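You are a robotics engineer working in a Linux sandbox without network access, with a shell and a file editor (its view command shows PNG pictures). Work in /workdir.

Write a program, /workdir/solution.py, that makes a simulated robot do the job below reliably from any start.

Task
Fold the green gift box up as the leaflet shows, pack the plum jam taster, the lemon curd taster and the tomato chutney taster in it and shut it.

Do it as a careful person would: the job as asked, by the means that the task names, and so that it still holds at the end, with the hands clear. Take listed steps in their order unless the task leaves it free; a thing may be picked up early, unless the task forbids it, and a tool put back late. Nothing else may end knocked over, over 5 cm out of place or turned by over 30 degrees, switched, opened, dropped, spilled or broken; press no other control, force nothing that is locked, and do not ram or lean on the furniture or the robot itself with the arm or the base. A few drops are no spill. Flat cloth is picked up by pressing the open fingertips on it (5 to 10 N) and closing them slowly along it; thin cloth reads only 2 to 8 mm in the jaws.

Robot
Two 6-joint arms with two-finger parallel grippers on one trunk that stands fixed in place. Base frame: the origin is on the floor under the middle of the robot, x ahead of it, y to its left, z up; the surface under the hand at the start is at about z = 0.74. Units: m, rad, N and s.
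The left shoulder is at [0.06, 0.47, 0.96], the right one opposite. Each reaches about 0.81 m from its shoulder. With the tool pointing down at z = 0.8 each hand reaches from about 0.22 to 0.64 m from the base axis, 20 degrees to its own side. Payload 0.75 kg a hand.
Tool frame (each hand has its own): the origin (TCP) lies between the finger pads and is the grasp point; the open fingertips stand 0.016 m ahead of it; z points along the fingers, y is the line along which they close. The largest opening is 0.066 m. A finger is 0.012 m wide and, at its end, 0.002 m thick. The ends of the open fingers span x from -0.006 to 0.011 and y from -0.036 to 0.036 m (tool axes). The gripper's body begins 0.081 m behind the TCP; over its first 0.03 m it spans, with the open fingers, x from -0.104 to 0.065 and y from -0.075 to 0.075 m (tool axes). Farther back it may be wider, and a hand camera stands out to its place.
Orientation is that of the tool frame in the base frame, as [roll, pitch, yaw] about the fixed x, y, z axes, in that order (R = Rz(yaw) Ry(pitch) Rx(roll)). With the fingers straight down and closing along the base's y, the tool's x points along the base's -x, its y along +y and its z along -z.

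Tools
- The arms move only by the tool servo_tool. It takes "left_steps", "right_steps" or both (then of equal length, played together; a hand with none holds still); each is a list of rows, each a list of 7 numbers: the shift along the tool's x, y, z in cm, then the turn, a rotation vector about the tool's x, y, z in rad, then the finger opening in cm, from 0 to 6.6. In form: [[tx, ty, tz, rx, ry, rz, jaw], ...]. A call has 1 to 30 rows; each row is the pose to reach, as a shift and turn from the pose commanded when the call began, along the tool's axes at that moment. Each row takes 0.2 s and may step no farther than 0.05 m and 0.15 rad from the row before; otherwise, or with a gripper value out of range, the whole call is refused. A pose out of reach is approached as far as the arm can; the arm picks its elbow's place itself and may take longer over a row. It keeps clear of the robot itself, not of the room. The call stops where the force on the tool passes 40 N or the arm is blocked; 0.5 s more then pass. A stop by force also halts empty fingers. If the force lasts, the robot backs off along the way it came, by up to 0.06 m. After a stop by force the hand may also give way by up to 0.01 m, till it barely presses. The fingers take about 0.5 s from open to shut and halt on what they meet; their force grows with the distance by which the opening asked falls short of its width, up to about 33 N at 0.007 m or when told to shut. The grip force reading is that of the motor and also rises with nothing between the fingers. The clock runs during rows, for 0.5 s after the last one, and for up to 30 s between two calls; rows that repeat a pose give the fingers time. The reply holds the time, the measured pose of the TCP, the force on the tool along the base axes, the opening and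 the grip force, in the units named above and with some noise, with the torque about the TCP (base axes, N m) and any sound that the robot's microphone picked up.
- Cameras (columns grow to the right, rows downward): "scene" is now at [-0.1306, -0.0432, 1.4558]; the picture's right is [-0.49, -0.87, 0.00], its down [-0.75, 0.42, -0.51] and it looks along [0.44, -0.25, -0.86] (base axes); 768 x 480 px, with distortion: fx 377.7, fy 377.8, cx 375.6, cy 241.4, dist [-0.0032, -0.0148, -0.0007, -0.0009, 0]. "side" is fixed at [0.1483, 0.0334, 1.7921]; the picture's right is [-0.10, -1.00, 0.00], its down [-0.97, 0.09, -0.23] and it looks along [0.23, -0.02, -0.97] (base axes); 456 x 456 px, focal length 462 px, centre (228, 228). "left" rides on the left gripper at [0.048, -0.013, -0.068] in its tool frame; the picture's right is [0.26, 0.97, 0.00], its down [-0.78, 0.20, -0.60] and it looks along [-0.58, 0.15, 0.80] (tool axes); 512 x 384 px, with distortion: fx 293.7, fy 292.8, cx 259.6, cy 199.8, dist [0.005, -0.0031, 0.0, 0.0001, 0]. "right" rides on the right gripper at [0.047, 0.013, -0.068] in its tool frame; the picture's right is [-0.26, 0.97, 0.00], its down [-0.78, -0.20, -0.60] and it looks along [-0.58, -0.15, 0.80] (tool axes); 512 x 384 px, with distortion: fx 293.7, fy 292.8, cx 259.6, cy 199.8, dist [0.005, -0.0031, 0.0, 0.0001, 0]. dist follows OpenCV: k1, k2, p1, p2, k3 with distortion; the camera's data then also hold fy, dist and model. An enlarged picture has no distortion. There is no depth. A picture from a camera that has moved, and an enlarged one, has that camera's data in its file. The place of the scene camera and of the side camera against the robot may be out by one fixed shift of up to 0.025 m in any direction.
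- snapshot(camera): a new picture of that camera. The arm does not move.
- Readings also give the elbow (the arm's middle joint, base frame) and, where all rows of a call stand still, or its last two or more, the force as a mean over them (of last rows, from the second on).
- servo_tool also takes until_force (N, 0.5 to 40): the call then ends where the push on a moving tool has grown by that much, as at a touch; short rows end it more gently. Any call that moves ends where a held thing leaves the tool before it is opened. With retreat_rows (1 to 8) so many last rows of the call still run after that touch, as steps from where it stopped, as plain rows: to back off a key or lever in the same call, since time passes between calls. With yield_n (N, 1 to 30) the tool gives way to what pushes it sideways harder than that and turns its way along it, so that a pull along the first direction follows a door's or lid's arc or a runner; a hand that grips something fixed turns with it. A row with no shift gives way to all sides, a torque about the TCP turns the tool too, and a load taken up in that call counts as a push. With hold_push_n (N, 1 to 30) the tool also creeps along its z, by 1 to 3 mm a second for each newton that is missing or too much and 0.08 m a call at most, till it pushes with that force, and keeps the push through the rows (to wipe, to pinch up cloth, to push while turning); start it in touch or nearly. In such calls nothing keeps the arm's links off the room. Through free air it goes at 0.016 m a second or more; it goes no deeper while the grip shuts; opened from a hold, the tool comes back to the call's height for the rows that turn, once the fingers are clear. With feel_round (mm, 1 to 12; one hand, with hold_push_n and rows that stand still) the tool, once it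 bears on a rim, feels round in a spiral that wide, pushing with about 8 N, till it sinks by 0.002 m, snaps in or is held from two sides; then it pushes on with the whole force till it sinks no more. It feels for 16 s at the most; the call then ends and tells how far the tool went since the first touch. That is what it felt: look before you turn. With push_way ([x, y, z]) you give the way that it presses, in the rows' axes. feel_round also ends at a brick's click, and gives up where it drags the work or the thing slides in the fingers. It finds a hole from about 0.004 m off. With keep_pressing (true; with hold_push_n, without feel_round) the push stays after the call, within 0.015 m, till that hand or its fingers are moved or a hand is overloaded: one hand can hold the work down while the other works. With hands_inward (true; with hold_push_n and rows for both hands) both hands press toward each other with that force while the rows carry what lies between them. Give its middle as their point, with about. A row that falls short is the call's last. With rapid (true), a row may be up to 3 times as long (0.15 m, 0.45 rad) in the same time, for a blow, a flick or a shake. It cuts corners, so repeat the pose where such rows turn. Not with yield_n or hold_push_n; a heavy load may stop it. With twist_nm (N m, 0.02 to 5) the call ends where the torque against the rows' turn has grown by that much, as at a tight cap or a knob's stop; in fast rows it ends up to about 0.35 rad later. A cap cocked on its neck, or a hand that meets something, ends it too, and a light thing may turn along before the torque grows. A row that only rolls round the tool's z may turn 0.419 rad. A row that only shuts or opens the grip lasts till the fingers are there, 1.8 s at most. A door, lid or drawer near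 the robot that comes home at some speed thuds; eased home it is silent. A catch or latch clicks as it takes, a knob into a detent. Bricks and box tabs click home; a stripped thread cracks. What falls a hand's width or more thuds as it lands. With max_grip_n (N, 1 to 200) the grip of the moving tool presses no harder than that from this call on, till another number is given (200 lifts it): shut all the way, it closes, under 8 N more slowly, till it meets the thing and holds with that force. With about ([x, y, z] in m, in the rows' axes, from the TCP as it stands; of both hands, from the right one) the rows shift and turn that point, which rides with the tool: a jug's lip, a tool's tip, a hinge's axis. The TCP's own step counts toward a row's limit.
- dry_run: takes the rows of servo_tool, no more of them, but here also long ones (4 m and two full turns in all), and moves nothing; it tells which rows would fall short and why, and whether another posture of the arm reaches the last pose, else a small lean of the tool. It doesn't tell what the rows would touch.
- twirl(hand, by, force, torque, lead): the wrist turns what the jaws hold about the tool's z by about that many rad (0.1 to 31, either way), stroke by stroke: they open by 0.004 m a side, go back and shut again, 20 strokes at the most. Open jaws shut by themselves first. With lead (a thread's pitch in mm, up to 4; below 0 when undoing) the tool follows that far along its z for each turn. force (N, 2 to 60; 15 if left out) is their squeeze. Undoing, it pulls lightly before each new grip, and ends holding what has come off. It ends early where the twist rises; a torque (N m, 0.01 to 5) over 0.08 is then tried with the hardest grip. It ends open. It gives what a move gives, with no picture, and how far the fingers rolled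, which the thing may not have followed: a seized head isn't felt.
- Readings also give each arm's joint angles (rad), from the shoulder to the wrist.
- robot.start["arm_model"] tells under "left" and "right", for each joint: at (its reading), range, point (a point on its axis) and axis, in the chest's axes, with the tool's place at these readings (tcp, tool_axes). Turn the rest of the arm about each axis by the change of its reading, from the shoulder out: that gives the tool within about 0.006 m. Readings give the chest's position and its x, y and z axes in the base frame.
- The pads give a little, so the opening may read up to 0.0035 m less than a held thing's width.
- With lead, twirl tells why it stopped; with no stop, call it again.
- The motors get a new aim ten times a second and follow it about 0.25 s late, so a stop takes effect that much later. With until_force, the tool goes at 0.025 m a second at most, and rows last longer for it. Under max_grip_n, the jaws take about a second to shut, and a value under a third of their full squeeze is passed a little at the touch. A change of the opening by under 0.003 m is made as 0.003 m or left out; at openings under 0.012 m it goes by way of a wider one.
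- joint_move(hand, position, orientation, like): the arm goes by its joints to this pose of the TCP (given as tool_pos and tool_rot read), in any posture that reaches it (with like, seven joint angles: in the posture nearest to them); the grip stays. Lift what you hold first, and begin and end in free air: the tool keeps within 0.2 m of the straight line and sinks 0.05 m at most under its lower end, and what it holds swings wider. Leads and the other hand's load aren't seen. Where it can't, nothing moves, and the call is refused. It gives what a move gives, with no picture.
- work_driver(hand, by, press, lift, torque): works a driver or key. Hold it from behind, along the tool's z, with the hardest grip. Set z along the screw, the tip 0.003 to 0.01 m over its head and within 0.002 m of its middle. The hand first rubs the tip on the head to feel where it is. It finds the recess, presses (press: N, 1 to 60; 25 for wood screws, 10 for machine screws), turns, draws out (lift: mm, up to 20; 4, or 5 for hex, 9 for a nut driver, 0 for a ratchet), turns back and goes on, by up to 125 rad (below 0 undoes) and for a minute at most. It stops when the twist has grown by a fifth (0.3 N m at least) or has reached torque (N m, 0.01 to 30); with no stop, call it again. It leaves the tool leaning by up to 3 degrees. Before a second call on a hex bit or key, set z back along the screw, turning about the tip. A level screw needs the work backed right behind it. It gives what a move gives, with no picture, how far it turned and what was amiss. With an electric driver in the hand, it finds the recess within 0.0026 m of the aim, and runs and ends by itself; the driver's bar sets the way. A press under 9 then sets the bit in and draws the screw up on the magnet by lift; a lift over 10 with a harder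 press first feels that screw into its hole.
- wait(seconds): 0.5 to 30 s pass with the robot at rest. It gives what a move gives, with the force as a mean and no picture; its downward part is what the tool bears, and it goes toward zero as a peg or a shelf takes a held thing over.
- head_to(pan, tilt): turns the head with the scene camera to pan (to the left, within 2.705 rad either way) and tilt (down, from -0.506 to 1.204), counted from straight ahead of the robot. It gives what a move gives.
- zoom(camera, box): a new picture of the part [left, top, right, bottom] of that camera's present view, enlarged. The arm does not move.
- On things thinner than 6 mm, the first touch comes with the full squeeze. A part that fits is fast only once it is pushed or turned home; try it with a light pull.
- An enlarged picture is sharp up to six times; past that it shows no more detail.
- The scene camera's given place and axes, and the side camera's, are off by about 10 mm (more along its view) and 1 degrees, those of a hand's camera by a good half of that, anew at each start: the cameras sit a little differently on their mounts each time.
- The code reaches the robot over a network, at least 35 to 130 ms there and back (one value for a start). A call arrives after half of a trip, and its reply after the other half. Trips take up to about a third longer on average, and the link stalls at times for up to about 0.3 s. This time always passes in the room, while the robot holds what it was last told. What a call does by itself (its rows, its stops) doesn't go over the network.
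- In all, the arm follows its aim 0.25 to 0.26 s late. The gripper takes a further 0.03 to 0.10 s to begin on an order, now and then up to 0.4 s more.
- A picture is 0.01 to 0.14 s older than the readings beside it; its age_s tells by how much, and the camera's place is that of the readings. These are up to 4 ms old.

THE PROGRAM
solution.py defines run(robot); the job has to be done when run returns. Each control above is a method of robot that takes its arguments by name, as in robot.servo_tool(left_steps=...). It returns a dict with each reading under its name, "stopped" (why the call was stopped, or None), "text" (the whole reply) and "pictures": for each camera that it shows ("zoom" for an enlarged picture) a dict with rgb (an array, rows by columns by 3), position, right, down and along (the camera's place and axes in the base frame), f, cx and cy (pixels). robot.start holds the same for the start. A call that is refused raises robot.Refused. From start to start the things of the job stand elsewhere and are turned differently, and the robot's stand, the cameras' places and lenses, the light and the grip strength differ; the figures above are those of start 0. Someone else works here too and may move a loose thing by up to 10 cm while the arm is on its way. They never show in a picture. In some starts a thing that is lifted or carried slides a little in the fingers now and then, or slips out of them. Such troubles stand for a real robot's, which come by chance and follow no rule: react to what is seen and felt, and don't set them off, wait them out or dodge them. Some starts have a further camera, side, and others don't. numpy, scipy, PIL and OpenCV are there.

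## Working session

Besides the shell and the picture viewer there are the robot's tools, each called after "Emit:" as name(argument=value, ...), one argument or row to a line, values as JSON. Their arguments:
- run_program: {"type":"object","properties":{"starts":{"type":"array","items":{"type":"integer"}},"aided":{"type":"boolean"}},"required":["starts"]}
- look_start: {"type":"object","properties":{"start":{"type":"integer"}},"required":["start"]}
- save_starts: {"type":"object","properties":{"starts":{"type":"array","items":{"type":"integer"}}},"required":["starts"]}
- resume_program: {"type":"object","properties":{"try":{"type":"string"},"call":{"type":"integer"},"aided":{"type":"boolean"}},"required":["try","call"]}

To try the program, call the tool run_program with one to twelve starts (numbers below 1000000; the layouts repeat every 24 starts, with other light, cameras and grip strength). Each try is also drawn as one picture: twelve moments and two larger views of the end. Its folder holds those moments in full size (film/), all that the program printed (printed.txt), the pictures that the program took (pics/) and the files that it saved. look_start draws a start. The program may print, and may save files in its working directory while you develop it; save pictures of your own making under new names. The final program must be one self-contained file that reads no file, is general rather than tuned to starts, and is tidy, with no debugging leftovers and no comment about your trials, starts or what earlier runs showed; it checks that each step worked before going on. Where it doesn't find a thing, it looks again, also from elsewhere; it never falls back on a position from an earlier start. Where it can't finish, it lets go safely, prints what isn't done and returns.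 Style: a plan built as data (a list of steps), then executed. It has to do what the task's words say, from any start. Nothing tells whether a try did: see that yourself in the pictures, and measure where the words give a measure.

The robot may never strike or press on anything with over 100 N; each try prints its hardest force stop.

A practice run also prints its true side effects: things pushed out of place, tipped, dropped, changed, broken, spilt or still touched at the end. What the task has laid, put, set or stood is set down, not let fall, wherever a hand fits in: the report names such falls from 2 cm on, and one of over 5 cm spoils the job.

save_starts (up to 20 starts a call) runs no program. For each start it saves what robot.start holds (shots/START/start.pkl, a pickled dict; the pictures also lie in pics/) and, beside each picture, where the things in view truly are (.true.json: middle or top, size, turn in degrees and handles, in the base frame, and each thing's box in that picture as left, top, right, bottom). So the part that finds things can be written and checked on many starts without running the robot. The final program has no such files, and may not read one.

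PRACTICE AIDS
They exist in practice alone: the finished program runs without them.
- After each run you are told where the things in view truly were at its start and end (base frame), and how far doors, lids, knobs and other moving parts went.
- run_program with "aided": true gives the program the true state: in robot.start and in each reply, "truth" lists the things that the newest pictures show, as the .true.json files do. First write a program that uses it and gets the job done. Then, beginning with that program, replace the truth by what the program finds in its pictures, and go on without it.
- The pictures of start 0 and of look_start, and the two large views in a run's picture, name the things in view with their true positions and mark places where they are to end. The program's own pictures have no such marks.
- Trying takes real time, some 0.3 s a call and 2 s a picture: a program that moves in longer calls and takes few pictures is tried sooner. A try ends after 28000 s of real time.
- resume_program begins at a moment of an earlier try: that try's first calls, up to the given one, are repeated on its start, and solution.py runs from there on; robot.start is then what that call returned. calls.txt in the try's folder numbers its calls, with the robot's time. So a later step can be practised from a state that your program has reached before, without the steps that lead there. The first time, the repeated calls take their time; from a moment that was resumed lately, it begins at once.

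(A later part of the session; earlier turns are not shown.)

View /workdir/pics/m2.png

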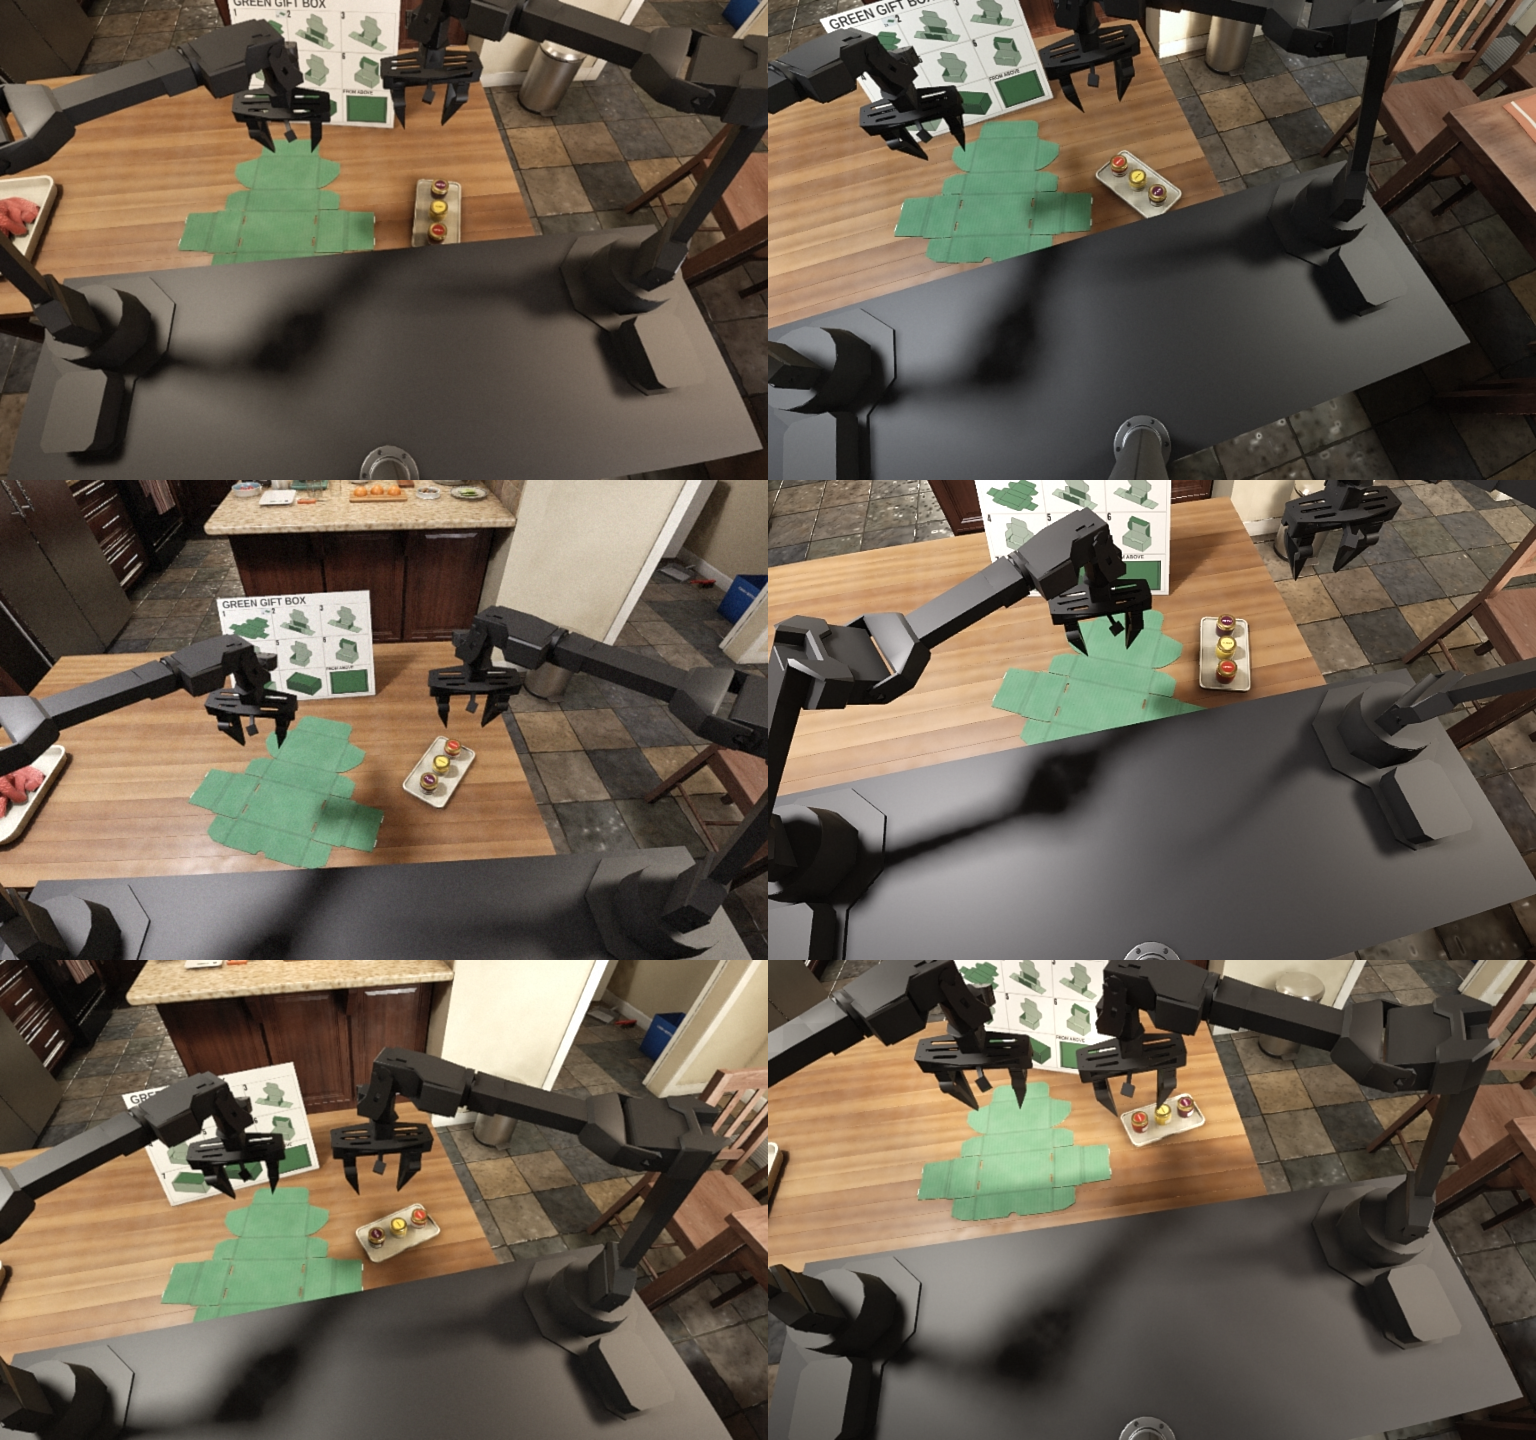

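```bash
cd /workdir; python3 -c "
import json,glob
for s in range(24):
    T={}
    for f in glob.glob(f'shots/{s}/pics/*.true.json'):
        for t in json.load(open(f))['things']: T[t['name']]=t
    b=T['green gift box']; tr=T.get('taster tray',{})
    print(s,b['centre'],b['size'],b['yaw'],'| tray',tr.get('centre'),tr.get('yaw'),'|',[T[k]['centre'][:2] for k in T if k.endswith('taster')],T['plum jam taster']['size'], T['green gift box inside']['size'])
    print('     ',[ (k,T[k].get('centre'),T[k].get('size'),T[k].get('yaw')) for k in T if 'green gift' not in k and 'taster' not in k], len(T))
"
python3 -c "
import json,glob,numpy as np,collections
P=collections.defaultdict(list)
for s in range(24):
    T={}
    for f in glob.glob(f'/workdir/shots/{s}/pics/*.true.json'):
        for t in json.load(open(f))['things']: T[t['name']]=t
    b=T['green gift box']; c=np.array(b['centre']); a=np.radians(b['yaw']+90)
    R=np.array([[np.cos(a),-np.sin(a),0],[np.sin(a),np.cos(a),0],[0,0,1]])
    for k,t in T.items():
        if 'green' in k:
            for key in ('centre','pivot','top'):
                if key in t: P[k,key].append(R.T@(np.array(t[key])-c))
            if 'handles' in t: P[k,'handle'].append(R.T@(np.array(t['handles'][0])-c))
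            if 'axis' in t: P[k,'axis'].append(R.T@(np.array(t['axis']))/1000)
            if 'shut_open' in t: P[k,'so'].append(np.array(t['shut_open']+[t['now']])/1000)
for k in sorted(P): print(k,len(P[k]),np.round(np.mean(P[k],0)*1000,1),np.round(np.std(P[k],0)*1000,1))
"
```

```text
0 [0.322, 0.047, 0.741] [0.186, 0.113, 0.003] -105.0 | tray [0.39, -0.274, 0.746] 13.0 | [[0.404, -0.336], [0.39, -0.274], [0.376, -0.213]] [0.043, 0.043, 0.038] [0.142, 0.086]
      [] 16
1 [0.363, 0.147, 0.741] [0.186, 0.113, 0.003] -58.0 | tray None None | [[0.5, -0.157], [0.475, -0.215], [0.45, -0.273]] [0.043, 0.043, 0.038] [0.142, 0.086]
      [] 16
2 [0.369, -0.008, 0.741] [0.186, 0.113, 0.003] -120.0 | tray [0.341, -0.323, 0.746] 73.0 | [[0.401, -0.341], [0.341, -0.323], [0.28, -0.305]] [0.043, 0.043, 0.038] [0.142, 0.086]
      [] 16
3 [0.287, 0.039, 0.741] [0.186, 0.113, 0.003] -79.0 | tray None None | [[0.383, -0.381], [0.401, -0.321], [0.419, -0.261]] [0.043, 0.043, 0.038] [0.142, 0.086]
      [] 16
4 [0.352, 0.186, 0.741] [0.186, 0.113, 0.003] -84.0 | tray [0.42, -0.236, 0.746] -140.0 | [[0.379, -0.187], [0.42, -0.236], [0.46, -0.284]] [0.043, 0.043, 0.038] [0.142, 0.086]
      [] 16
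5 [0.329, 0.187, 0.741] [0.186, 0.113, 0.003] -66.0 | tray None None | [[0.514, -0.2], [0.451, -0.202], [0.388, -0.204]] [0.043, 0.043, 0.038] [0.142, 0.086]
      [] 16
6 [0.403, 0.189, 0.741] [0.186, 0.113, 0.003] -62.0 | tray None None | [[0.619, -0.212], [0.563, -0.183], [0.507, -0.154]] [0.043, 0.043, 0.038] [0.142, 0.086]
      [] 16
7 [0.297, 0.111, 0.741] [0.186, 0.113, 0.003] -80.0 | tray [0.392, -0.228, 0.746] 160.0 | [[0.414, -0.169], [0.392, -0.228], [0.371, -0.287]] [0.043, 0.043, 0.038] [0.142, 0.086]
      [] 16
8 [0.367, 0.019, 0.741] [0.186, 0.113, 0.003] -128.0 | tray [0.357, -0.322, 0.746] -131.0 | [[0.309, -0.282], [0.357, -0.322], [0.405, -0.363]] [0.043, 0.043, 0.038] [0.142, 0.086]
      [] 16
9 [0.268, 0.207, 0.741] [0.186, 0.113, 0.003] -104.0 | tray [0.398, -0.225, 0.746] -89.0 | [[0.335, -0.226], [0.398, -0.225], [0.461, -0.224]] [0.043, 0.043, 0.038] [0.142, 0.086]
      [] 16
10 [0.32, 0.215, 0.741] [0.186, 0.113, 0.003] -61.0 | tray [0.287, -0.143, 0.746] -23.0 | [[0.262, -0.201], [0.287, -0.143], [0.312, -0.086]] [0.043, 0.043, 0.038] [0.142, 0.086]
      [] 16
11 [0.306, 0.1, 0.741] [0.186, 0.113, 0.003] -57.0 | tray [0.405, -0.233, 0.746] 82.0 | [[0.467, -0.242], [0.405, -0.233], [0.343, -0.225]] [0.043, 0.043, 0.038] [0.142, 0.086]
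      [] 16
12 [0.297, 0.208, 0.741] [0.186, 0.113, 0.003] -96.0 | tray [0.3, -0.177, 0.746] 77.0 | [[0.361, -0.191], [0.3, -0.177], [0.239, -0.163]] [0.043, 0.043, 0.038] [0.142, 0.086]
      [] 16
13 [0.348, 0.19, 0.741] [0.186, 0.113, 0.003] -106.0 | tray [0.318, -0.158, 0.746] -61.0 | [[0.263, -0.189], [0.318, -0.158], [0.372, -0.127]] [0.043, 0.043, 0.038] [0.142, 0.086]
      [] 16
14 [0.36, 0.194, 0.741] [0.186, 0.113, 0.003] -109.0 | tray [0.44, -0.187, 0.746] -128.0 | [[0.39, -0.149], [0.44, -0.187], [0.49, -0.226]] [0.043, 0.043, 0.038] [0.142, 0.086]
      [] 16
15 [0.275, -0.005, 0.741] [0.186, 0.113, 0.003] -116.0 | tray None None | [[0.41, -0.322], [0.35, -0.303], [0.29, -0.284]] [0.043, 0.043, 0.038] [0.142, 0.086]
      [] 16
16 [0.287, 0.163, 0.741] [0.186, 0.113, 0.003] -100.0 | tray None None | [[0.338, -0.117], [0.356, -0.177], [0.374, -0.238]] [0.043, 0.043, 0.038] [0.142, 0.086]
      [] 16
17 [0.381, 0.233, 0.741] [0.186, 0.113, 0.003] -92.0 | tray [0.476, -0.147, 0.746] 13.0 | [[0.49, -0.208], [0.476, -0.147], [0.461, -0.085]] [0.043, 0.043, 0.038] [0.142, 0.086]
      [] 16
18 [0.302, 0.093, 0.741] [0.186, 0.113, 0.003] -77.0 | tray [0.337, -0.302, 0.746] -102.0 | [[0.275, -0.29], [0.337, -0.302], [0.399, -0.315]] [0.043, 0.043, 0.038] [0.142, 0.086]
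      [] 16
19 [0.388, 0.267, 0.741] [0.186, 0.113, 0.003] -68.0 | tray None None | [[0.338, -0.082], [0.395, -0.109], [0.452, -0.136]] [0.043, 0.043, 0.038] [0.142, 0.086]
      [] 16
20 [0.32, 0.133, 0.741] [0.186, 0.113, 0.003] -72.0 | tray [0.347, -0.274, 0.746] 71.0 | [[0.407, -0.294], [0.347, -0.274], [0.287, -0.254]] [0.043, 0.043, 0.038] [0.142, 0.086]
      [] 16
21 [0.374, 0.273, 0.741] [0.186, 0.113, 0.003] -106.0 | tray [0.423, -0.145, 0.746] 3.0 | [[0.426, -0.208], [0.423, -0.145], [0.42, -0.082]] [0.043, 0.043, 0.038] [0.142, 0.086]
      [] 16
22 [0.342, 0.209, 0.741] [0.186, 0.113, 0.003] -84.0 | tray [0.393, -0.226, 0.746] 102.0 | [[0.454, -0.212], [0.393, -0.226], [0.331, -0.239]] [0.043, 0.043, 0.038] [0.142, 0.086]
      [] 16
23 [0.353, 0.077, 0.741] [0.186, 0.113, 0.003] -74.0 | tray None None | [[0.374, -0.285], [0.434, -0.267], [0.495, -0.25]] [0.043, 0.043, 0.038] [0.142, 0.086]
      [] 16
('green gift box', 'centre') 24 [0. 0. 0.] [0. 0. 0.]
('green gift box back wall', 'axis') 24 [-0. -1.  0.] [0. 0. 0.]
('green gift box back wall', 'centre') 24 [89.2 -0.1  0. ] [0.3 0.5 0. ]
('green gift box back wall', 'pivot') 24 [56.4 -0.1  0. ] [0.4 0.5 0. ]
('green gift box back wall', 'so') 24 [90.  0.  0.] [0. 0. 0.]
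('green gift box front wall', 'axis') 23 [0. 1. 0.] [0. 0. 0.]
('green gift box front wall', 'centre') 23 [-88.6   0.2   0. ] [0.4 0.7 0. ]
('green gift box front wall', 'pivot') 23 [-56.5   0.1   0. ] [0.4 0.6 0. ]
('green gift box front wall', 'so') 23 [90.  0.  0.] [0. 0. 0.]
('green gift box inside', 'top') 24 [ 4.1 -0.1  2. ] [0.3 0.4 0. ]
('green gift box left back ear', 'axis') 19 [1. 0. 0.] [0. 0. 0.]
('green gift box left back ear', 'centre') 19 [ 87.9 115.    0. ] [0.6 0.5 0. ]
('green gift box left back ear', 'handle') 19 [ 83.9 134.3   0. ] [0.8 0.6 0. ]
('green gift box left back ear', 'pivot') 19 [90.  89.8  0. ] [0.5 0.5 0. ]
('green gift box left back ear', 'so') 19 [90.  0.  0.] [0. 0. 0.]
('green gift box left front ear', 'axis') 15 [ 1. -0.  0.] [0. 0. 0.]
('green gift box left front ear', 'centre') 15 [-87.3 115.3   0. ] [0.6 0.5 0. ]
('green gift box left front ear', 'handle') 15 [-83.3 134.8   0. ] [0.7 0.6 0. ]
('green gift box left front ear', 'pivot') 15 [-89.4  90.4   0. ] [0.7 0.6 0. ]
('green gift box left front ear', 'so') 15 [90.  0.  0.] [0. 0. 0.]
('green gift box left inner wall', 'axis') 3 [ 1. -0.  0.] [0. 0. 0.]
('green gift box left inner wall', 'centre') 3 [  1.8 197.3   0. ] [0.3 0.2 0. ]
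('green gift box left inner wall', 'handle') 3 [  1.4 221.2   0. ] [0.5 0.2 0. ]
('green gift box left inner wall', 'pivot') 3 [  1.1 165.2   0. ] [0.4 0.3 0. ]
('green gift box left inner wall', 'so') 3 [90.  0.  0.] [0. 0. 0.]
('green gift box left lid wing', 'axis') 4 [ 1. -0.  0.] [0. 0. 0.]
('green gift box left lid wing', 'centre') 4 [176.7 105.5   0. ] [0.3 0.8 0. ]
('green gift box left lid wing', 'handle') 4 [187.9 129.9   0. ] [0.7 0.8 0. ]
('green gift box left lid wing', 'pivot') 4 [174.8  81.4   0. ] [0.5 0.8 0. ]
('green gift box left lid wing', 'so') 4 [90.  0.  0.] [0. 0. 0.]
('green gift box left outer wall', 'axis') 20 [ 1. -0.  0.] [0. 0. 0.]
('green gift box left outer wall', 'centre') 20 [  0.3 126.1   0. ] [0.7 0.4 0. ]
('green gift box left outer wall', 'pivot') 20 [ 0.3 93.4  0. ] [0.5 0.4 0. ]
('green gift box left outer wall', 'so') 20 [90.  0.  0.] [0. 0. 0.]
('green gift box left wall top', 'axis') 10 [ 1. -0.  0.] [0. 0. 0.]
('green gift box left wall top', 'centre') 10 [  0.5 161.8   0. ] [1.1 0.3 0. ]
('green gift box left wall top', 'pivot') 10 [  0.4 158.4   0. ] [1.  0.3 0. ]
('green gift box left wall top', 'so') 10 [90.  0.  0.] [0. 0. 0.]
('green gift box lid', 'axis') 15 [ 0. -1.  0.] [0. 0. 0.]
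('green gift box lid', 'centre') 15 [ 1.764e+02 -1.000e-01  0.000e+00] [0.3 0.9 0. ]
('green gift box lid', 'pivot') 15 [ 1.216e+02 -1.000e-01  0.000e+00] [0.3 0.7 0. ]
('green gift box lid', 'so') 15 [90.  0.  0.] [0. 0. 0.]
('green gift box right back ear', 'axis') 23 [-1.  0.  0.] [0. 0. 0.]
('green gift box right back ear', 'centre') 23 [  87.6 -115.1    0. ] [0.7 0.6 0. ]
('green gift box right back ear', 'handle') 23 [  83.7 -134.5    0. ] [0.8 0.6 0. ]
('green gift box right back ear', 'pivot') 23 [ 89.7 -90.    0. ] [0.6 0.6 0. ]
('green gift box right back ear', 'so') 23 [90.  0.  0.] [0. 0. 0.]
('green gift box right front ear', 'axis') 20 [-1.  0.  0.] [0. 0. 0.]
('green gift box right front ear', 'centre') 20 [ -87.7 -114.8    0. ] [0.6 0.5 0. ]
('green gift box right front ear', 'handle') 20 [ -83.9 -134.3    0. ] [0.8 0.6 0. ]
('green gift box right front ear', 'pivot') 20 [-89.8 -89.8   0. ] [0.5 0.7 0. ]
('green gift box right front ear', 'so') 20 [90.  0.  0.] [0. 0. 0.]
('green gift box right inner wall', 'axis') 14 [-1.  0.  0.] [0. 0. 0.]
('green gift box right inner wall', 'centre') 14 [  -0.3 -197.     0. ] [1.1 0.4 0. ]
('green gift box right inner wall', 'handle') 14 [-2.000e-01 -2.214e+02  0.000e+00] [0.8 0.3 0. ]
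('green gift box right inner wall', 'pivot') 14 [-1.000e-01 -1.651e+02  0.000e+00] [0.8 0.5 0. ]
('green gift box right inner wall', 'so') 14 [90.  0.  0.] [0. 0. 0.]
('green gift box right lid wing', 'axis') 14 [-1. -0.  0.] [0. 0. 0.]
('green gift box right lid wing', 'centre') 14 [ 176.7 -106.     0. ] [0.7 0.8 0. ]
('green gift box right lid wing', 'handle') 14 [ 187.9 -130.     0. ] [0.6 0.8 0. ]
('green gift box right lid wing', 'pivot') 14 [174.8 -82.1   0. ] [0.4 0.8 0. ]
('green gift box right lid wing', 'so') 14 [90.  0.  0.] [0. 0. 0.]
('green gift box right outer wall', 'axis') 23 [-1.  0.  0.] [0. 0. 0.]
('green gift box right outer wall', 'centre') 23 [  -0. -126.    0.] [0.7 0.4 0. ]
('green gift box right outer wall', 'pivot') 23 [ -0.1 -93.1   0. ] [0.5 0.4 0. ]
('green gift box right outer wall', 'so') 23 [90.  0.  0.] [0. 0. 0.]
('green gift box right wall top', 'axis') 20 [-1.  0.  0.] [0. 0. 0.]
('green gift box right wall top', 'centre') 20 [-1.000e-01 -1.619e+02  0.000e+00] [0.9 0.3 0. ]
('green gift box right wall top', 'pivot') 20 [  -0.2 -158.3    0. ] [0.8 0.4 0. ]
('green gift box right wall top', 'so') 20 [90.  0.  0.] [0. 0. 0.]
('green gift box tuck flap', 'axis') 1 [ 0. -1.  0.] [0. 0. 0.]
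('green gift box tuck flap', 'centre') 1 [260.5   1.    0. ] [0. 0. 0.]
('green gift box tuck flap', 'handle') 1 [281.1   1.    0. ] [0. 0. 0.]
('green gift box tuck flap', 'pivot') 1 [230.7   0.8   0. ] [0. 0. 0.]
('green gift box tuck flap', 'so') 1 [90.  0.  0.] [0. 0. 0.]
```

```bash
cd /workdir; mkdir -p dev; cat > solution.py <<'EOF'
import numpy as np, pickle
from scipy.spatial.transform import Rotation as Rot
def run(robot):
    s=robot.start
    print(s.keys()); print(s.get('truth'))
    r=robot.joint_move(hand='left',position=[0.30,0.55,1.05],orientation=[np.pi,0,np.pi]); print(r['text']); print(r.keys(), r['pictures'].keys())
    r=robot.joint_move(hand='right',position=[0.30,-0.45,1.05],orientation=[np.pi,0,np.pi]); print(r['text'])
    r=robot.head_to(pan=0.2,tilt=0.7); print(r['text'], r['pictures'].keys())
    r=robot.snapshot(camera='scene'); print(r['text'])
    r=robot.snapshot(camera='side')
    for cam,box in [('scene',[280,40,500,200]),('scene',[330,50,410,110]),('scene',[250,200,550,400]),('side',[0,150,300,400]),('side',[0,0,200,150])]:
        r=robot.zoom(camera=cam,box=box); print(r['text']); print({k:(v if k!='rgb' else v.shape) for k,v in r['pictures']['zoom'].items()})
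    print(r.get('truth'))
EOF
```

```text
(no output)
```

Emit:
run_program(
  starts=[17],
  aided=true,
)

```text
start 17: the program ran to its end; ended at 6 s after 10 calls; force stops 0; side effects: none; picture: runs/003_start17/film.png
truly, at the start (base frame, m): green gift box middle [0.381, 0.233, 0.741], turned -92.0 degrees; plum jam taster middle [0.49, -0.208, 0.764], turned 13.0 degrees; green gift box inside top [0.385, 0.233, 0.743], turned -92.0 degrees; lemon curd taster middle [0.476, -0.147, 0.764], turned 13.0 degrees; tomato chutney taster middle [0.461, -0.085, 0.764], turned 13.0 degrees; green gift box right front ear middle [0.289, 0.122, 0.741], turned to -0.0 degrees (shut 90.0, open 0.0); green gift box right outer wall middle [0.376, 0.108, 0.741], turned to -0.0 degrees (shut 90.0, open 0.0); green gift box front wall middle [0.293, 0.237, 0.741], turned to 0.0 degrees (shut 90.0, open 0.0); green gift box right wall top middle [0.375, 0.072, 0.741], turned to 0.0 degrees (shut 90.0, open 0.0); green gift box right inner wall middle [0.373, 0.037, 0.741], turned to 0.0 degrees (shut 90.0, open 0.0); green gift box right back ear middle [0.464, 0.115, 0.741], turned to 0.0 degrees (shut 90.0, open 0.0); green gift box back wall middle [0.47, 0.23, 0.741], turned to -0.0 degrees (shut 90.0, open 0.0); green gift box left front ear middle [0.298, 0.352, 0.741], turned to -0.0 degrees (shut 90.0, open 0.0); taster tray middle [0.476, -0.147, 0.746], turned 13.0 degrees; green gift box left outer wall middle [0.386, 0.359, 0.741], turned to -0.0 degrees (shut 90.0, open 0.0); green gift box right lid wing middle [0.554, 0.121, 0.741], turned to 0.0 degrees (shut 90.0, open 0.0)
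truly, at the end (base frame, m): green gift box middle [0.381, 0.233, 0.741], turned -92.0 degrees; plum jam taster middle [0.49, -0.208, 0.764], turned 13.0 degrees; green gift box inside top [0.385, 0.233, 0.743], turned -92.0 degrees; lemon curd taster middle [0.476, -0.147, 0.764], turned 13.0 degrees; tomato chutney taster middle [0.461, -0.085, 0.764], turned 13.0 degrees; green gift box left inner wall middle [0.389, 0.43, 0.741], turned to 0.0 degrees (shut 90.0, open 0.0); green gift box left wall top middle [0.388, 0.395, 0.741], turned to 0.0 degrees (shut 90.0, open 0.0); green gift box left front ear middle [0.298, 0.352, 0.741], turned to -0.0 degrees (shut 90.0, open 0.0); green gift box left outer wall middle [0.386, 0.359, 0.741], turned to -0.0 degrees (shut 90.0, open 0.0); green gift box left back ear middle [0.473, 0.345, 0.741], turned to 0.0 degrees (shut 90.0, open 0.0); green gift box front wall middle [0.293, 0.237, 0.741], turned to 0.0 degrees (shut 90.0, open 0.0)
truly, parts that move: green gift box right front ear turns from 90 (shut) to 0 (open) degrees: -0 at the start, -0 to -0 on the way, -0 at the end; green gift box right outer wall turns from 90 (shut) to 0 (open) degrees: -0 at the start, -0 to -0 on the way, -0 at the end; green gift box front wall turns from 90 (shut) to 0 (open) degrees: 0 at the start, 0 to 0 on the way, 0 at the end; green gift box right wall top turns from 90 (shut) to 0 (open) degrees: 0 at the start, 0 to 0 on the way, 0 at the end; green gift box right inner wall turns from 90 (shut) to 0 (open) degrees: 0 at the start, 0 to 0 on the way, 0 at the end; green gift box right back ear turns from 90 (shut) to 0 (open) degrees: 0 at the start, 0 to 0 on the way, 0 at the end; green gift box back wall turns from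 90 (shut) to 0 (open) degrees: -0 at the start, -0 to -0 on the way, -0 at the end; green gift box left front ear turns from 90 (shut) to 0 (open) degrees: -0 at the start, -0 to -0 on the way, -0 at the end
ion': array([0.3211, 0.3284, 1.6982]), 'right': array([-0.7379, -0.675 ,  0.    ]), 'down': array([-0.6455,  0.7057, -0.292 ]), 'along': array([ 0.1971, -0.2155, -0.9564]), 'f': 697.9, 'cx': 346.6, 'cy': 156.6, 'age_s': 0.098, 'rgb': (456, 456, 3)}
2.28 times; it has an f, cx and cy of its own
{'position': array([0.3211, 0.3284, 1.6982]), 'right': array([-0.7379, -0.675 ,  0.    ]), 'down': array([-0.6455,  0.7057, -0.292 ]), 'along': array([ 0.1971, -0.2155, -0.9564]), 'f': 1046.8, 'cx': 519.8, 'cy': 519.8, 'age_s': 0.111, 'rgb': (456, 456, 3)}
[{'name': 'green gift box', 'centre': [0.381, 0.233, 0.741], 'size': [0.186, 0.113, 0.003], 'yaw': -92.0, 'tilt': 0, 'foot_top_z': [0.74, 0.743]}, {'name': 'plum jam taster', 'centre': [0.49, -0.208, 0.764], 'size': [0.043, 0.043, 0.038], 'yaw': 13.0, 'tilt': 0, 'foot_top_z': [0.745, 0.783]}, {'name': 'green gift box inside', 'top': [0.385, 0.233, 0.743], 'size': [0.142, 0.086], 'yaw': -92.0}, {'name': 'lemon curd taster', 'centre': [0.476, -0.147, 0.764], 'size': [0.043, 0.043, 0.038], 'yaw': 13.0, 'tilt': 0, 'foot_top_z': [0.745, 0.783]}, {'name': 'tomato chutney taster', 'centre': [0.461, -0.085, 0.764], 'size': [0.043, 0.043, 0.038], 'yaw': 13.0, 'tilt': 0, 'foot_top_z': [0.745, 0.783]}, {'name': 'green gift box left inner wall', 'centre': [0.389, 0.43, 0.741], 'handles': [[0.39, 0.455, 0.741]], 'moves': 'turns', 'axis': [1.0, -0.04, 0.0], 'pivot': [0.388, 0.398, 0.741], 'now': 0.0, 'shut_open': [90.0, 0.0]}, {'name': 'green gift box left wall top', 'centre': [0.388, 0.395, 0.741], 'moves': 'turns', 'axis': [1.0, -0.04,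 0.0], 'pivot': [0.388, 0.392, 0.741], 'now': 0.0, 'shut_open': [90.0, 0.0]}, {'name': 'green gift box left front ear', 'centre': [0.298, 0.352, 0.741], 'handles': [[0.303, 0.371, 0.741]], 'moves': 'turns', 'axis': [1.0, -0.04, 0.0], 'pivot': [0.295, 0.327, 0.741], 'now': -0.0, 'shut_open': [90.0, 0.0]}, {'name': 'green gift box left outer wall', 'centre': [0.386, 0.359, 0.741], 'moves': 'turns', 'axis': [1.0, -0.04, 0.0], 'pivot': [0.385, 0.327, 0.741], 'now': -0.0, 'shut_open': [90.0, 0.0]}, {'name': 'green gift box left back ear', 'centre': [0.473, 0.345, 0.741], 'handles': [[0.47, 0.364, 0.741]], 'moves': 'turns', 'axis': [1.0, -0.04, 0.0], 'pivot': [0.475, 0.32, 0.741], 'now': 0.0, 'shut_open': [90.0, 0.0]}, {'name': 'green gift box front wall', 'centre': [0.293, 0.237, 0.741], 'moves': 'turns', 'axis': [0.04, 1.0, 0.0], 'pivot': [0.325, 0.236, 0.741], 'now': 0.0, 'shut_open': [90.0, 0.0]}]
```

```bash
cd /workdir; ls -R runs/003_start17; cat runs/003_start17/calls.txt; cut -c1-400 runs/003_start17/printed.txt | head -120
```

```text
runs/003_start17:
calls.txt
film
film.png
pics
printed.txt
solution.py

runs/003_start17/film:
00_0s.png
01_0s.png
02_5s.png
03_5s.png
04_5s.png
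05_5s.png
06_5s.png
07_5s.png
08_5s.png
09_5s.png
10_6s.png
11_6s.png

runs/003_start17/pics:
000_left.json
000_left.png
000_right.json
000_right.png
000_scene.json
000_scene.png
000_side.json
000_side.png
005_scene.json
005_scene.png
006_side.json
006_side.png
007_zoom.json
007_zoom.png
008_zoom.json
008_zoom.png
009_zoom.json
009_zoom.png
010_zoom.json
010_zoom.png
011_zoom.json
011_zoom.png
1 2.1 s joint_move
2 4.0 s joint_move
3 5.4 s head_to
4 5.5 s snapshot
5 5.6 s snapshot
6 5.6 s zoom
7 5.7 s zoom
8 5.8 s zoom
9 5.9 s zoom
10 6.0 s zoom
dict_keys(['stopped', 'text', 'time', 'left_tool_pos', 'left_tool_rot', 'left_force', 'left_ft_torque', 'left_width', 'left_gripper_force', 'left_joint angles', 'left_elbow', 'right_tool_pos', 'right_tool_rot', 'right_force', 'right_ft_torque', 'right_width', 'right_gripper_force', 'right_joint angles', 'right_elbow', 'chest position', 'chest axes', 'head pan, tilt', 'truth', 'pictures', 'arm_mode
[{'name': 'green gift box', 'centre': [0.381, 0.233, 0.741], 'size': [0.186, 0.113, 0.003], 'yaw': -92.0, 'tilt': 0, 'foot_top_z': [0.74, 0.743]}, {'name': 'plum jam taster', 'centre': [0.49, -0.208, 0.764], 'size': [0.043, 0.043, 0.038], 'yaw': 13.0, 'tilt': 0, 'foot_top_z': [0.745, 0.783]}, {'name': 'green gift box inside', 'top': [0.385, 0.233, 0.743], 'size': [0.142, 0.086], 'yaw': -92.0}, {'n
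time: 2.1
left_tool_pos: [0.301, 0.5486, 1.0462]
left_tool_rot: [-3.135, -0.016, 3.141]
left_force: [2.9, -0.1, 1.1]
left_ft_torque: [-0.01, 0.0, 0.02]
left_width: 0.066
left_gripper_force: 0.1
left_joint angles: [-0.318, -0.335, 0.0, 1.963, 0.002, 1.532, -0.318]
left_elbow: [0.0201, 0.4571, 1.263]
right_tool_pos: [0.282, -0.0588, 1.0285]
right_tool_rot: [-3.124, -0.01, -3.135]
right_force: [0.8, 1.8, 0.7]
right_ft_torque: [0.0, 0.02, 0.03]
right_width: 0.066
right_gripper_force: 0.1
right_joint angles: [1.075, 0.4, 0.0, 1.121, 0.002, 1.642, 1.068]
right_elbow: [0.142, -0.3191, 1.2131]
chest position: [0.0001, -0.0001, 0.9601]
chest axes: [[1.0, 0.0001, 0.0], [-0.0001, 1.0, 0.0], [0.0, 0.0, 1.0]]
head pan, tilt: [-0.145, 1.105]
dict_keys(['stopped', 'text', 'time', 'left_tool_pos', 'left_tool_rot', 'left_force', 'left_ft_torque', 'left_width', 'left_gripper_force', 'left_joint angles', 'left_elbow', 'right_tool_pos', 'right_tool_rot', 'right_force', 'right_ft_torque', 'right_width', 'right_gripper_force', 'right_joint angles', 'right_elbow', 'chest position', 'chest axes', 'head pan, tilt', 'truth', 'pictures']) dict_key
time: 4.0
left_tool_pos: [0.3007, 0.5486, 1.0461]
left_tool_rot: [-3.135, -0.016, 3.141]
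left_force: [1.8, 0.2, 0.6]
left_ft_torque: [-0.07, 0.01, 0.05]
left_width: 0.066
left_gripper_force: 0.2
left_joint angles: [-0.318, -0.337, 0.0, 1.963, 0.002, 1.532, -0.318]
left_elbow: [0.019, 0.457, 1.2631]
right_tool_pos: [0.3009, -0.4489, 1.0467]
right_tool_rot: [3.14, -0.016, -3.14]
right_force: [1.9, 0.9, 1.2]
right_ft_torque: [0.0, 0.05, -0.05]
right_width: 0.066
right_gripper_force: 0.0
right_joint angles: [0.086, -0.375, 0.0, 1.995, 0.002, 1.538, 0.082]
right_elbow: [0.005, -0.475, 1.2611]
chest position: [0.0001, -0.0001, 0.9601]
chest axes: [[1.0, -0.0001, 0.0], [0.0001, 1.0, 0.0], [0.0, 0.0, 1.0]]
head pan, tilt: [-0.145, 1.105]
time: 5.4
left_tool_pos: [0.3006, 0.5486, 1.046]
left_tool_rot: [-3.135, -0.016, 3.141]
left_force: [0.9, -0.8, -0.1]
left_ft_torque: [-0.02, 0.04, 0.07]
left_width: 0.066
left_gripper_force: 0.1
left_joint angles: [-0.318, -0.337, 0.0, 1.965, 0.002, 1.531, -0.318]
left_elbow: [0.019, 0.457, 1.2631]
right_tool_pos: [0.3005, -0.449, 1.0463]
right_tool_rot: [3.14, -0.016, -3.138]
right_force: [2.5, 0.2, 1.4]
right_ft_torque: [0.01, 0.05, -0.05]
right_width: 0.066
right_gripper_force: 0.1
right_joint angles: [0.086, -0.377, 0.0, 1.997, 0.002, 1.538, 0.082]
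right_elbow: [0.005, -0.475, 1.2611]
chest position: [0.0001, -0.0001, 0.9601]
chest axes: [[1.0, 0.0, 0.0], [0.0, 1.0, 0.0], [0.0, 0.0, 1.0]]
head pan, tilt: [0.201, 0.698] dict_keys([])
taken
2.99 times; it has an f, cx and cy of its own
{'position': array([-0.0936,  0.0231,  1.4905]), 'right': array([ 0.1996, -0.9799,  0.    ]), 'down': array([-0.6301, -0.1283, -0.7658]), 'along': array([ 0.7504,  0.1529, -0.643 ]), 'f': 1032.3, 'cx': 340.0, 'cy': 603.5, 'age_s': 0.056, 'rgb': (480, 768, 3)}
7.95 times; it has an f, cx and cy of its own
{'position': array([-0.0936,  0.0231,  1.4905]), 'right': array([ 0.1996, -0.9799,  0.    ]), 'down': array([-0.6301, -0.1283, -0.7658]), 'along': array([ 0.7504,  0.1529, -0.643 ]), 'f': 2749.9, 'cx': 427.7, 'cy': 1524.5, 'age_s': 0.045, 'rgb': (480, 768, 3)}
2.39 times; it has an f, cx and cy of its own
{'position': array([-0.0936,  0.0231,  1.4905]), 'right': array([ 0.1996, -0.9799,  0.    ]), 'down': array([-0.6301, -0.1283, -0.7658]), 'along': array([ 0.7504,  0.1529, -0.643 ]), 'f': 825.4, 'cx': 324.5, 'cy': 98.7, 'age_s': 0.025, 'rgb': (480, 768, 3)}
1.52 times; it has an f, cx and cy of its own
{'position': array([0.3211, 0.3284, 1.6982]), 'right': array([-0.7379, -0.675 ,  0.    ]), 'down': array([-0.6455,  0.7057, -0.292 ]), 'along': array([ 0.1971, -0.2155, -0.9564]), 'f': 697.9, 'cx': 346.6, 'cy': 156.6, 'age_s': 0.098, 'rgb': (456, 456, 3)}
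2.28 times; it has an f, cx and cy of its own
{'position': array([0.3211, 0.3284, 1.6982]), 'right': array([-0.7379, -0.675 ,  0.    ]), 'down': array([-0.6455,  0.7057, -0.292 ]), 'along': array([ 0.1971, -0.2155, -0.9564]), 'f': 1046.8, 'cx': 519.8, 'cy': 519.8, 'age_s': 0.111, 'rgb': (456, 456, 3)}
[{'name': 'green gift box', 'centre': [0.381, 0.233, 0.741], 'size': [0.186, 0.113, 0.003], 'yaw': -92.0, 'tilt': 0, 'foot_top_z': [0.74, 0.743]}, {'name': 'plum jam taster', 'centre': [0.49, -0.208, 0.764], 'size': [0.043, 0.043, 0.038], 'yaw': 13.0, 'tilt': 0, 'foot_top_z': [0.745, 0.783]}, {'name': 'green gift box inside', 'top': [0.385, 0.233, 0.743], 'size': [0.142, 0.086], 'yaw': -92.0}, {'n
```

View /workdir/runs/003_start17/film.png

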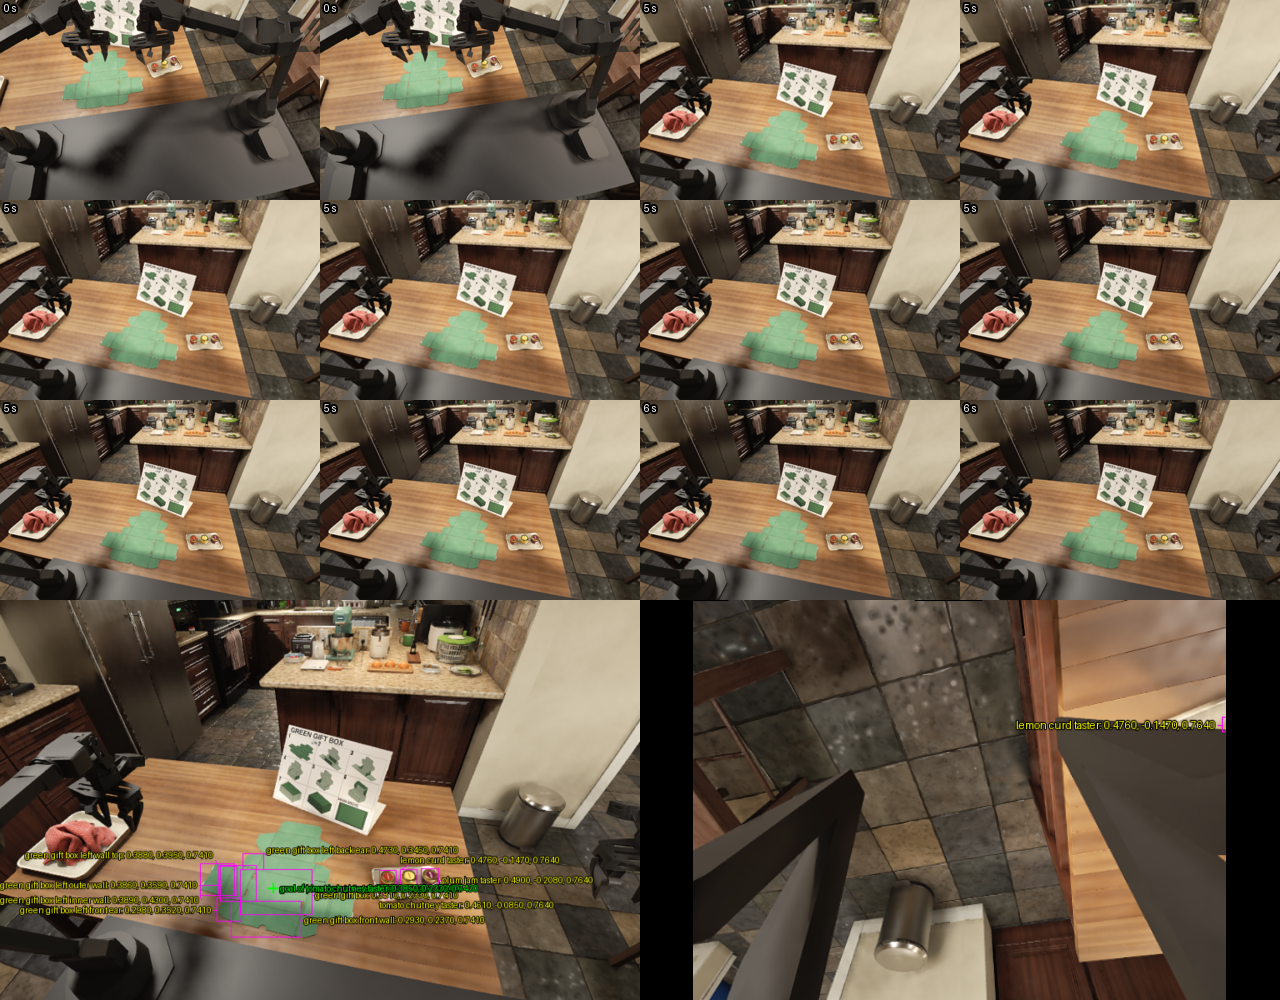

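```bash
cd /workdir; cat > solution.py <<'EOF'
import numpy as np, pickle
def run(robot):
    r=robot.joint_move(hand='left',position=[0.30,0.55,1.05],orientation=[np.pi,0,np.pi])
    r=robot.joint_move(hand='right',position=[0.30,-0.45,1.05],orientation=[np.pi,0,np.pi])
    r=robot.head_to(pan=0.2,tilt=0.7)
    for cam,box in [('scene',[320,140,480,285]),('scene',[325,160,425,220]),('scene',[375,165,475,230]),('scene',[320,195,420,260]),('scene',[365,205,470,280]),('scene',[230,255,450,415]),('scene',[230,310,340,380]),('side',[60,120,360,420])]:
        r=robot.zoom(camera=cam,box=box); print(r['text'])
    r=robot.snapshot(camera='side')
    r=robot.joint_move(hand='left',position=[0.55,0.13,1.0],orientation=[np.pi,0.5,np.pi])
    r=robot.snapshot(camera='left')
    r=robot.joint_move(hand='left',position=[0.25,0.25,0.95],orientation=[np.pi,0,np.pi])
    r=robot.snapshot(camera='left')
EOF
```

```text
(no output)
```

Emit:
run_program(
  starts=[17],
  aided=true,
)

```text
start 17: the program ran to its end; ended at 10 s after 16 calls; force stops 0; side effects: none; picture: runs/004_start17/film.png
truly, at the start (base frame, m): green gift box middle [0.381, 0.233, 0.741], turned -92.0 degrees; plum jam taster middle [0.49, -0.208, 0.764], turned 13.0 degrees; green gift box inside top [0.385, 0.233, 0.743], turned -92.0 degrees; lemon curd taster middle [0.476, -0.147, 0.764], turned 13.0 degrees; tomato chutney taster middle [0.461, -0.085, 0.764], turned 13.0 degrees; green gift box right front ear middle [0.289, 0.122, 0.741], turned to -0.0 degrees (shut 90.0, open 0.0); green gift box right outer wall middle [0.376, 0.108, 0.741], turned to -0.0 degrees (shut 90.0, open 0.0); green gift box front wall middle [0.293, 0.237, 0.741], turned to 0.0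 degrees (shut 90.0, open 0.0); green gift box right wall top middle [0.375, 0.072, 0.741], turned to 0.0 degrees (shut 90.0, open 0.0); green gift box right inner wall middle [0.373, 0.037, 0.741], turned to 0.0 degrees (shut 90.0, open 0.0); green gift box right back ear middle [0.464, 0.115, 0.741], turned to 0.0 degrees (shut 90.0, open 0.0); green gift box back wall middle [0.47, 0.23, 0.741], turned to -0.0 degrees (shut 90.0, open 0.0); green gift box left front ear middle [0.298, 0.352, 0.741], turned to -0.0 degrees (shut 90.0, open 0.0); taster tray middle [0.476, -0.147, 0.746], turned 13.0 degrees; green gift box left outer wall middle [0.386, 0.359, 0.741], turned to -0.0 degrees (shut 90.0, open 0.0); green gift box right lid wing middle [0.554, 0.121, 0.741], turned to 0.0 degrees (shut 90.0, open 0.0)
truly, at the end (base frame, m): green gift box middle [0.381, 0.233, 0.741], turned -92.0 degrees; plum jam taster middle [0.49, -0.208, 0.764], turned 13.0 degrees; green gift box inside top [0.385, 0.233, 0.743], turned -92.0 degrees; lemon curd taster middle [0.476, -0.147, 0.764], turned 13.0 degrees; tomato chutney taster middle [0.461, -0.085, 0.764], turned 13.0 degrees; green gift box front wall middle [0.293, 0.237, 0.741], turned to 0.0 degrees (shut 90.0, open 0.0); green gift box left front ear middle [0.298, 0.352, 0.741], turned to -0.0 degrees (shut 90.0, open 0.0); green gift box right front ear middle [0.289, 0.122, 0.741], turned to -0.0 degrees (shut 90.0, open 0.0); green gift box left outer wall middle [0.386, 0.359, 0.741], turned to -0.0 degrees (shut 90.0, open 0.0); green gift box left wall top middle [0.388, 0.395, 0.741], turned to 0.0 degrees (shut 90.0, open 0.0); green gift box right outer wall middle [0.376, 0.108, 0.741], turned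 to -0.0 degrees (shut 90.0, open 0.0); green gift box back wall middle [0.47, 0.23, 0.741], turned to -0.0 degrees (shut 90.0, open 0.0); green gift box left inner wall middle [0.389, 0.43, 0.741], turned to 0.0 degrees (shut 90.0, open 0.0); green gift box right wall top middle [0.375, 0.072, 0.741], turned to 0.0 degrees (shut 90.0, open 0.0); green gift box left back ear middle [0.473, 0.345, 0.741], turned to 0.0 degrees (shut 90.0, open 0.0); green gift box right inner wall middle [0.373, 0.037, 0.741], turned to 0.0 degrees (shut 90.0, open 0.0)
truly, parts that move: green gift box right front ear turns from 90 (shut) to 0 (open) degrees: -0 at the start, -0 to -0 on the way, -0 at the end; green gift box right outer wall turns from 90 (shut) to 0 (open) degrees: -0 at the start, -0 to -0 on the way, -0 at the end; green gift box front wall turns from 90 (shut) to 0 (open) degrees: 0 at the start, 0 to 0 on the way, 0 at the end; green gift box right wall top turns from 90 (shut) to 0 (open) degrees: 0 at the start, 0 to 0 on the way, 0 at the end; green gift box right inner wall turns from 90 (shut) to 0 (open) degrees: 0 at the start, 0 to 0 on the way, 0 at the end; green gift box right back ear turns from 90 (shut) to 0 (open) degrees: 0 at the start, 0 to 0 on the way, 0 at the end; green gift box back wall turns from 90 (shut) to 0 (open) degrees: -0 at the start, -0 to -0 on the way, -0 at the end; green gift box left front ear turns from 90 (shut) to 0 (open) degrees: -0 at the start, -0 to -0 on the way, -0 at the end
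3.31 times; it has an f, cx and cy of its own
7.68 times; it has an f, cx and cy of its own
7.38 times; it has an f, cx and cy of its own
7.39 times; it has an f, cx and cy of its own
6.40 times; it has an f, cx and cy of its own
2.98 times; it has an f, cx and cy of its own
6.81 times; it has an f, cx and cy of its own
1.52 times; it has an f, cx and cy of its own
```

```bash
cd /workdir; ls runs/004_start17/pics/*.png; cat > dev/mont.py <<'EOF'
import sys
from PIL import Image, ImageDraw
import numpy as np
def mont(out, files, cols=2, w=None):
    ims=[Image.open(f).convert('RGB') for f in files]
    if w: ims=[i.resize((w,int(i.height*w/i.width)),Image.LANCZOS) for i in ims]
    W=max(i.width for i in ims); H=max(i.height for i in ims)
    rows=(len(ims)+cols-1)//cols
    M=Image.new('RGB',(W*cols,H*rows))
    for k,(i,f) in enumerate(zip(ims,files)):
        M.paste(i,((k%cols)*W,(k//cols)*H))
        d=ImageDraw.Draw(M); d.rectangle([(k%cols)*W,(k//cols)*H,(k%cols)*W+7*len(f.split('/')[-1]),(k//cols)*H+12],fill='black'); d.text(((k%cols)*W+2,(k//cols)*H),f.split('/')[-1],fill='yellow')
    M.save(out)
if __name__=='__main__':
    mont(sys.argv[1],sys.argv[4:],int(sys.argv[2]),int(sys.argv[3]) or None)
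EOF
python3 dev/mont.py pics/a.png 2 0 runs/004_start17/pics/00[6-9]_zoom.png;  python3 dev/mont.py pics/b.png 2 0 runs/004_start17/pics/01*.png
```

```text
runs/004_start17/pics/000_left.png
runs/004_start17/pics/000_right.png
runs/004_start17/pics/000_scene.png
runs/004_start17/pics/000_side.png
runs/004_start17/pics/005_zoom.png
runs/004_start17/pics/006_zoom.png
runs/004_start17/pics/007_zoom.png
runs/004_start17/pics/008_zoom.png
runs/004_start17/pics/009_zoom.png
runs/004_start17/pics/010_zoom.png
runs/004_start17/pics/011_zoom.png
runs/004_start17/pics/012_zoom.png
runs/004_start17/pics/013_side.png
runs/004_start17/pics/015_left.png
runs/004_start17/pics/017_left.png
```

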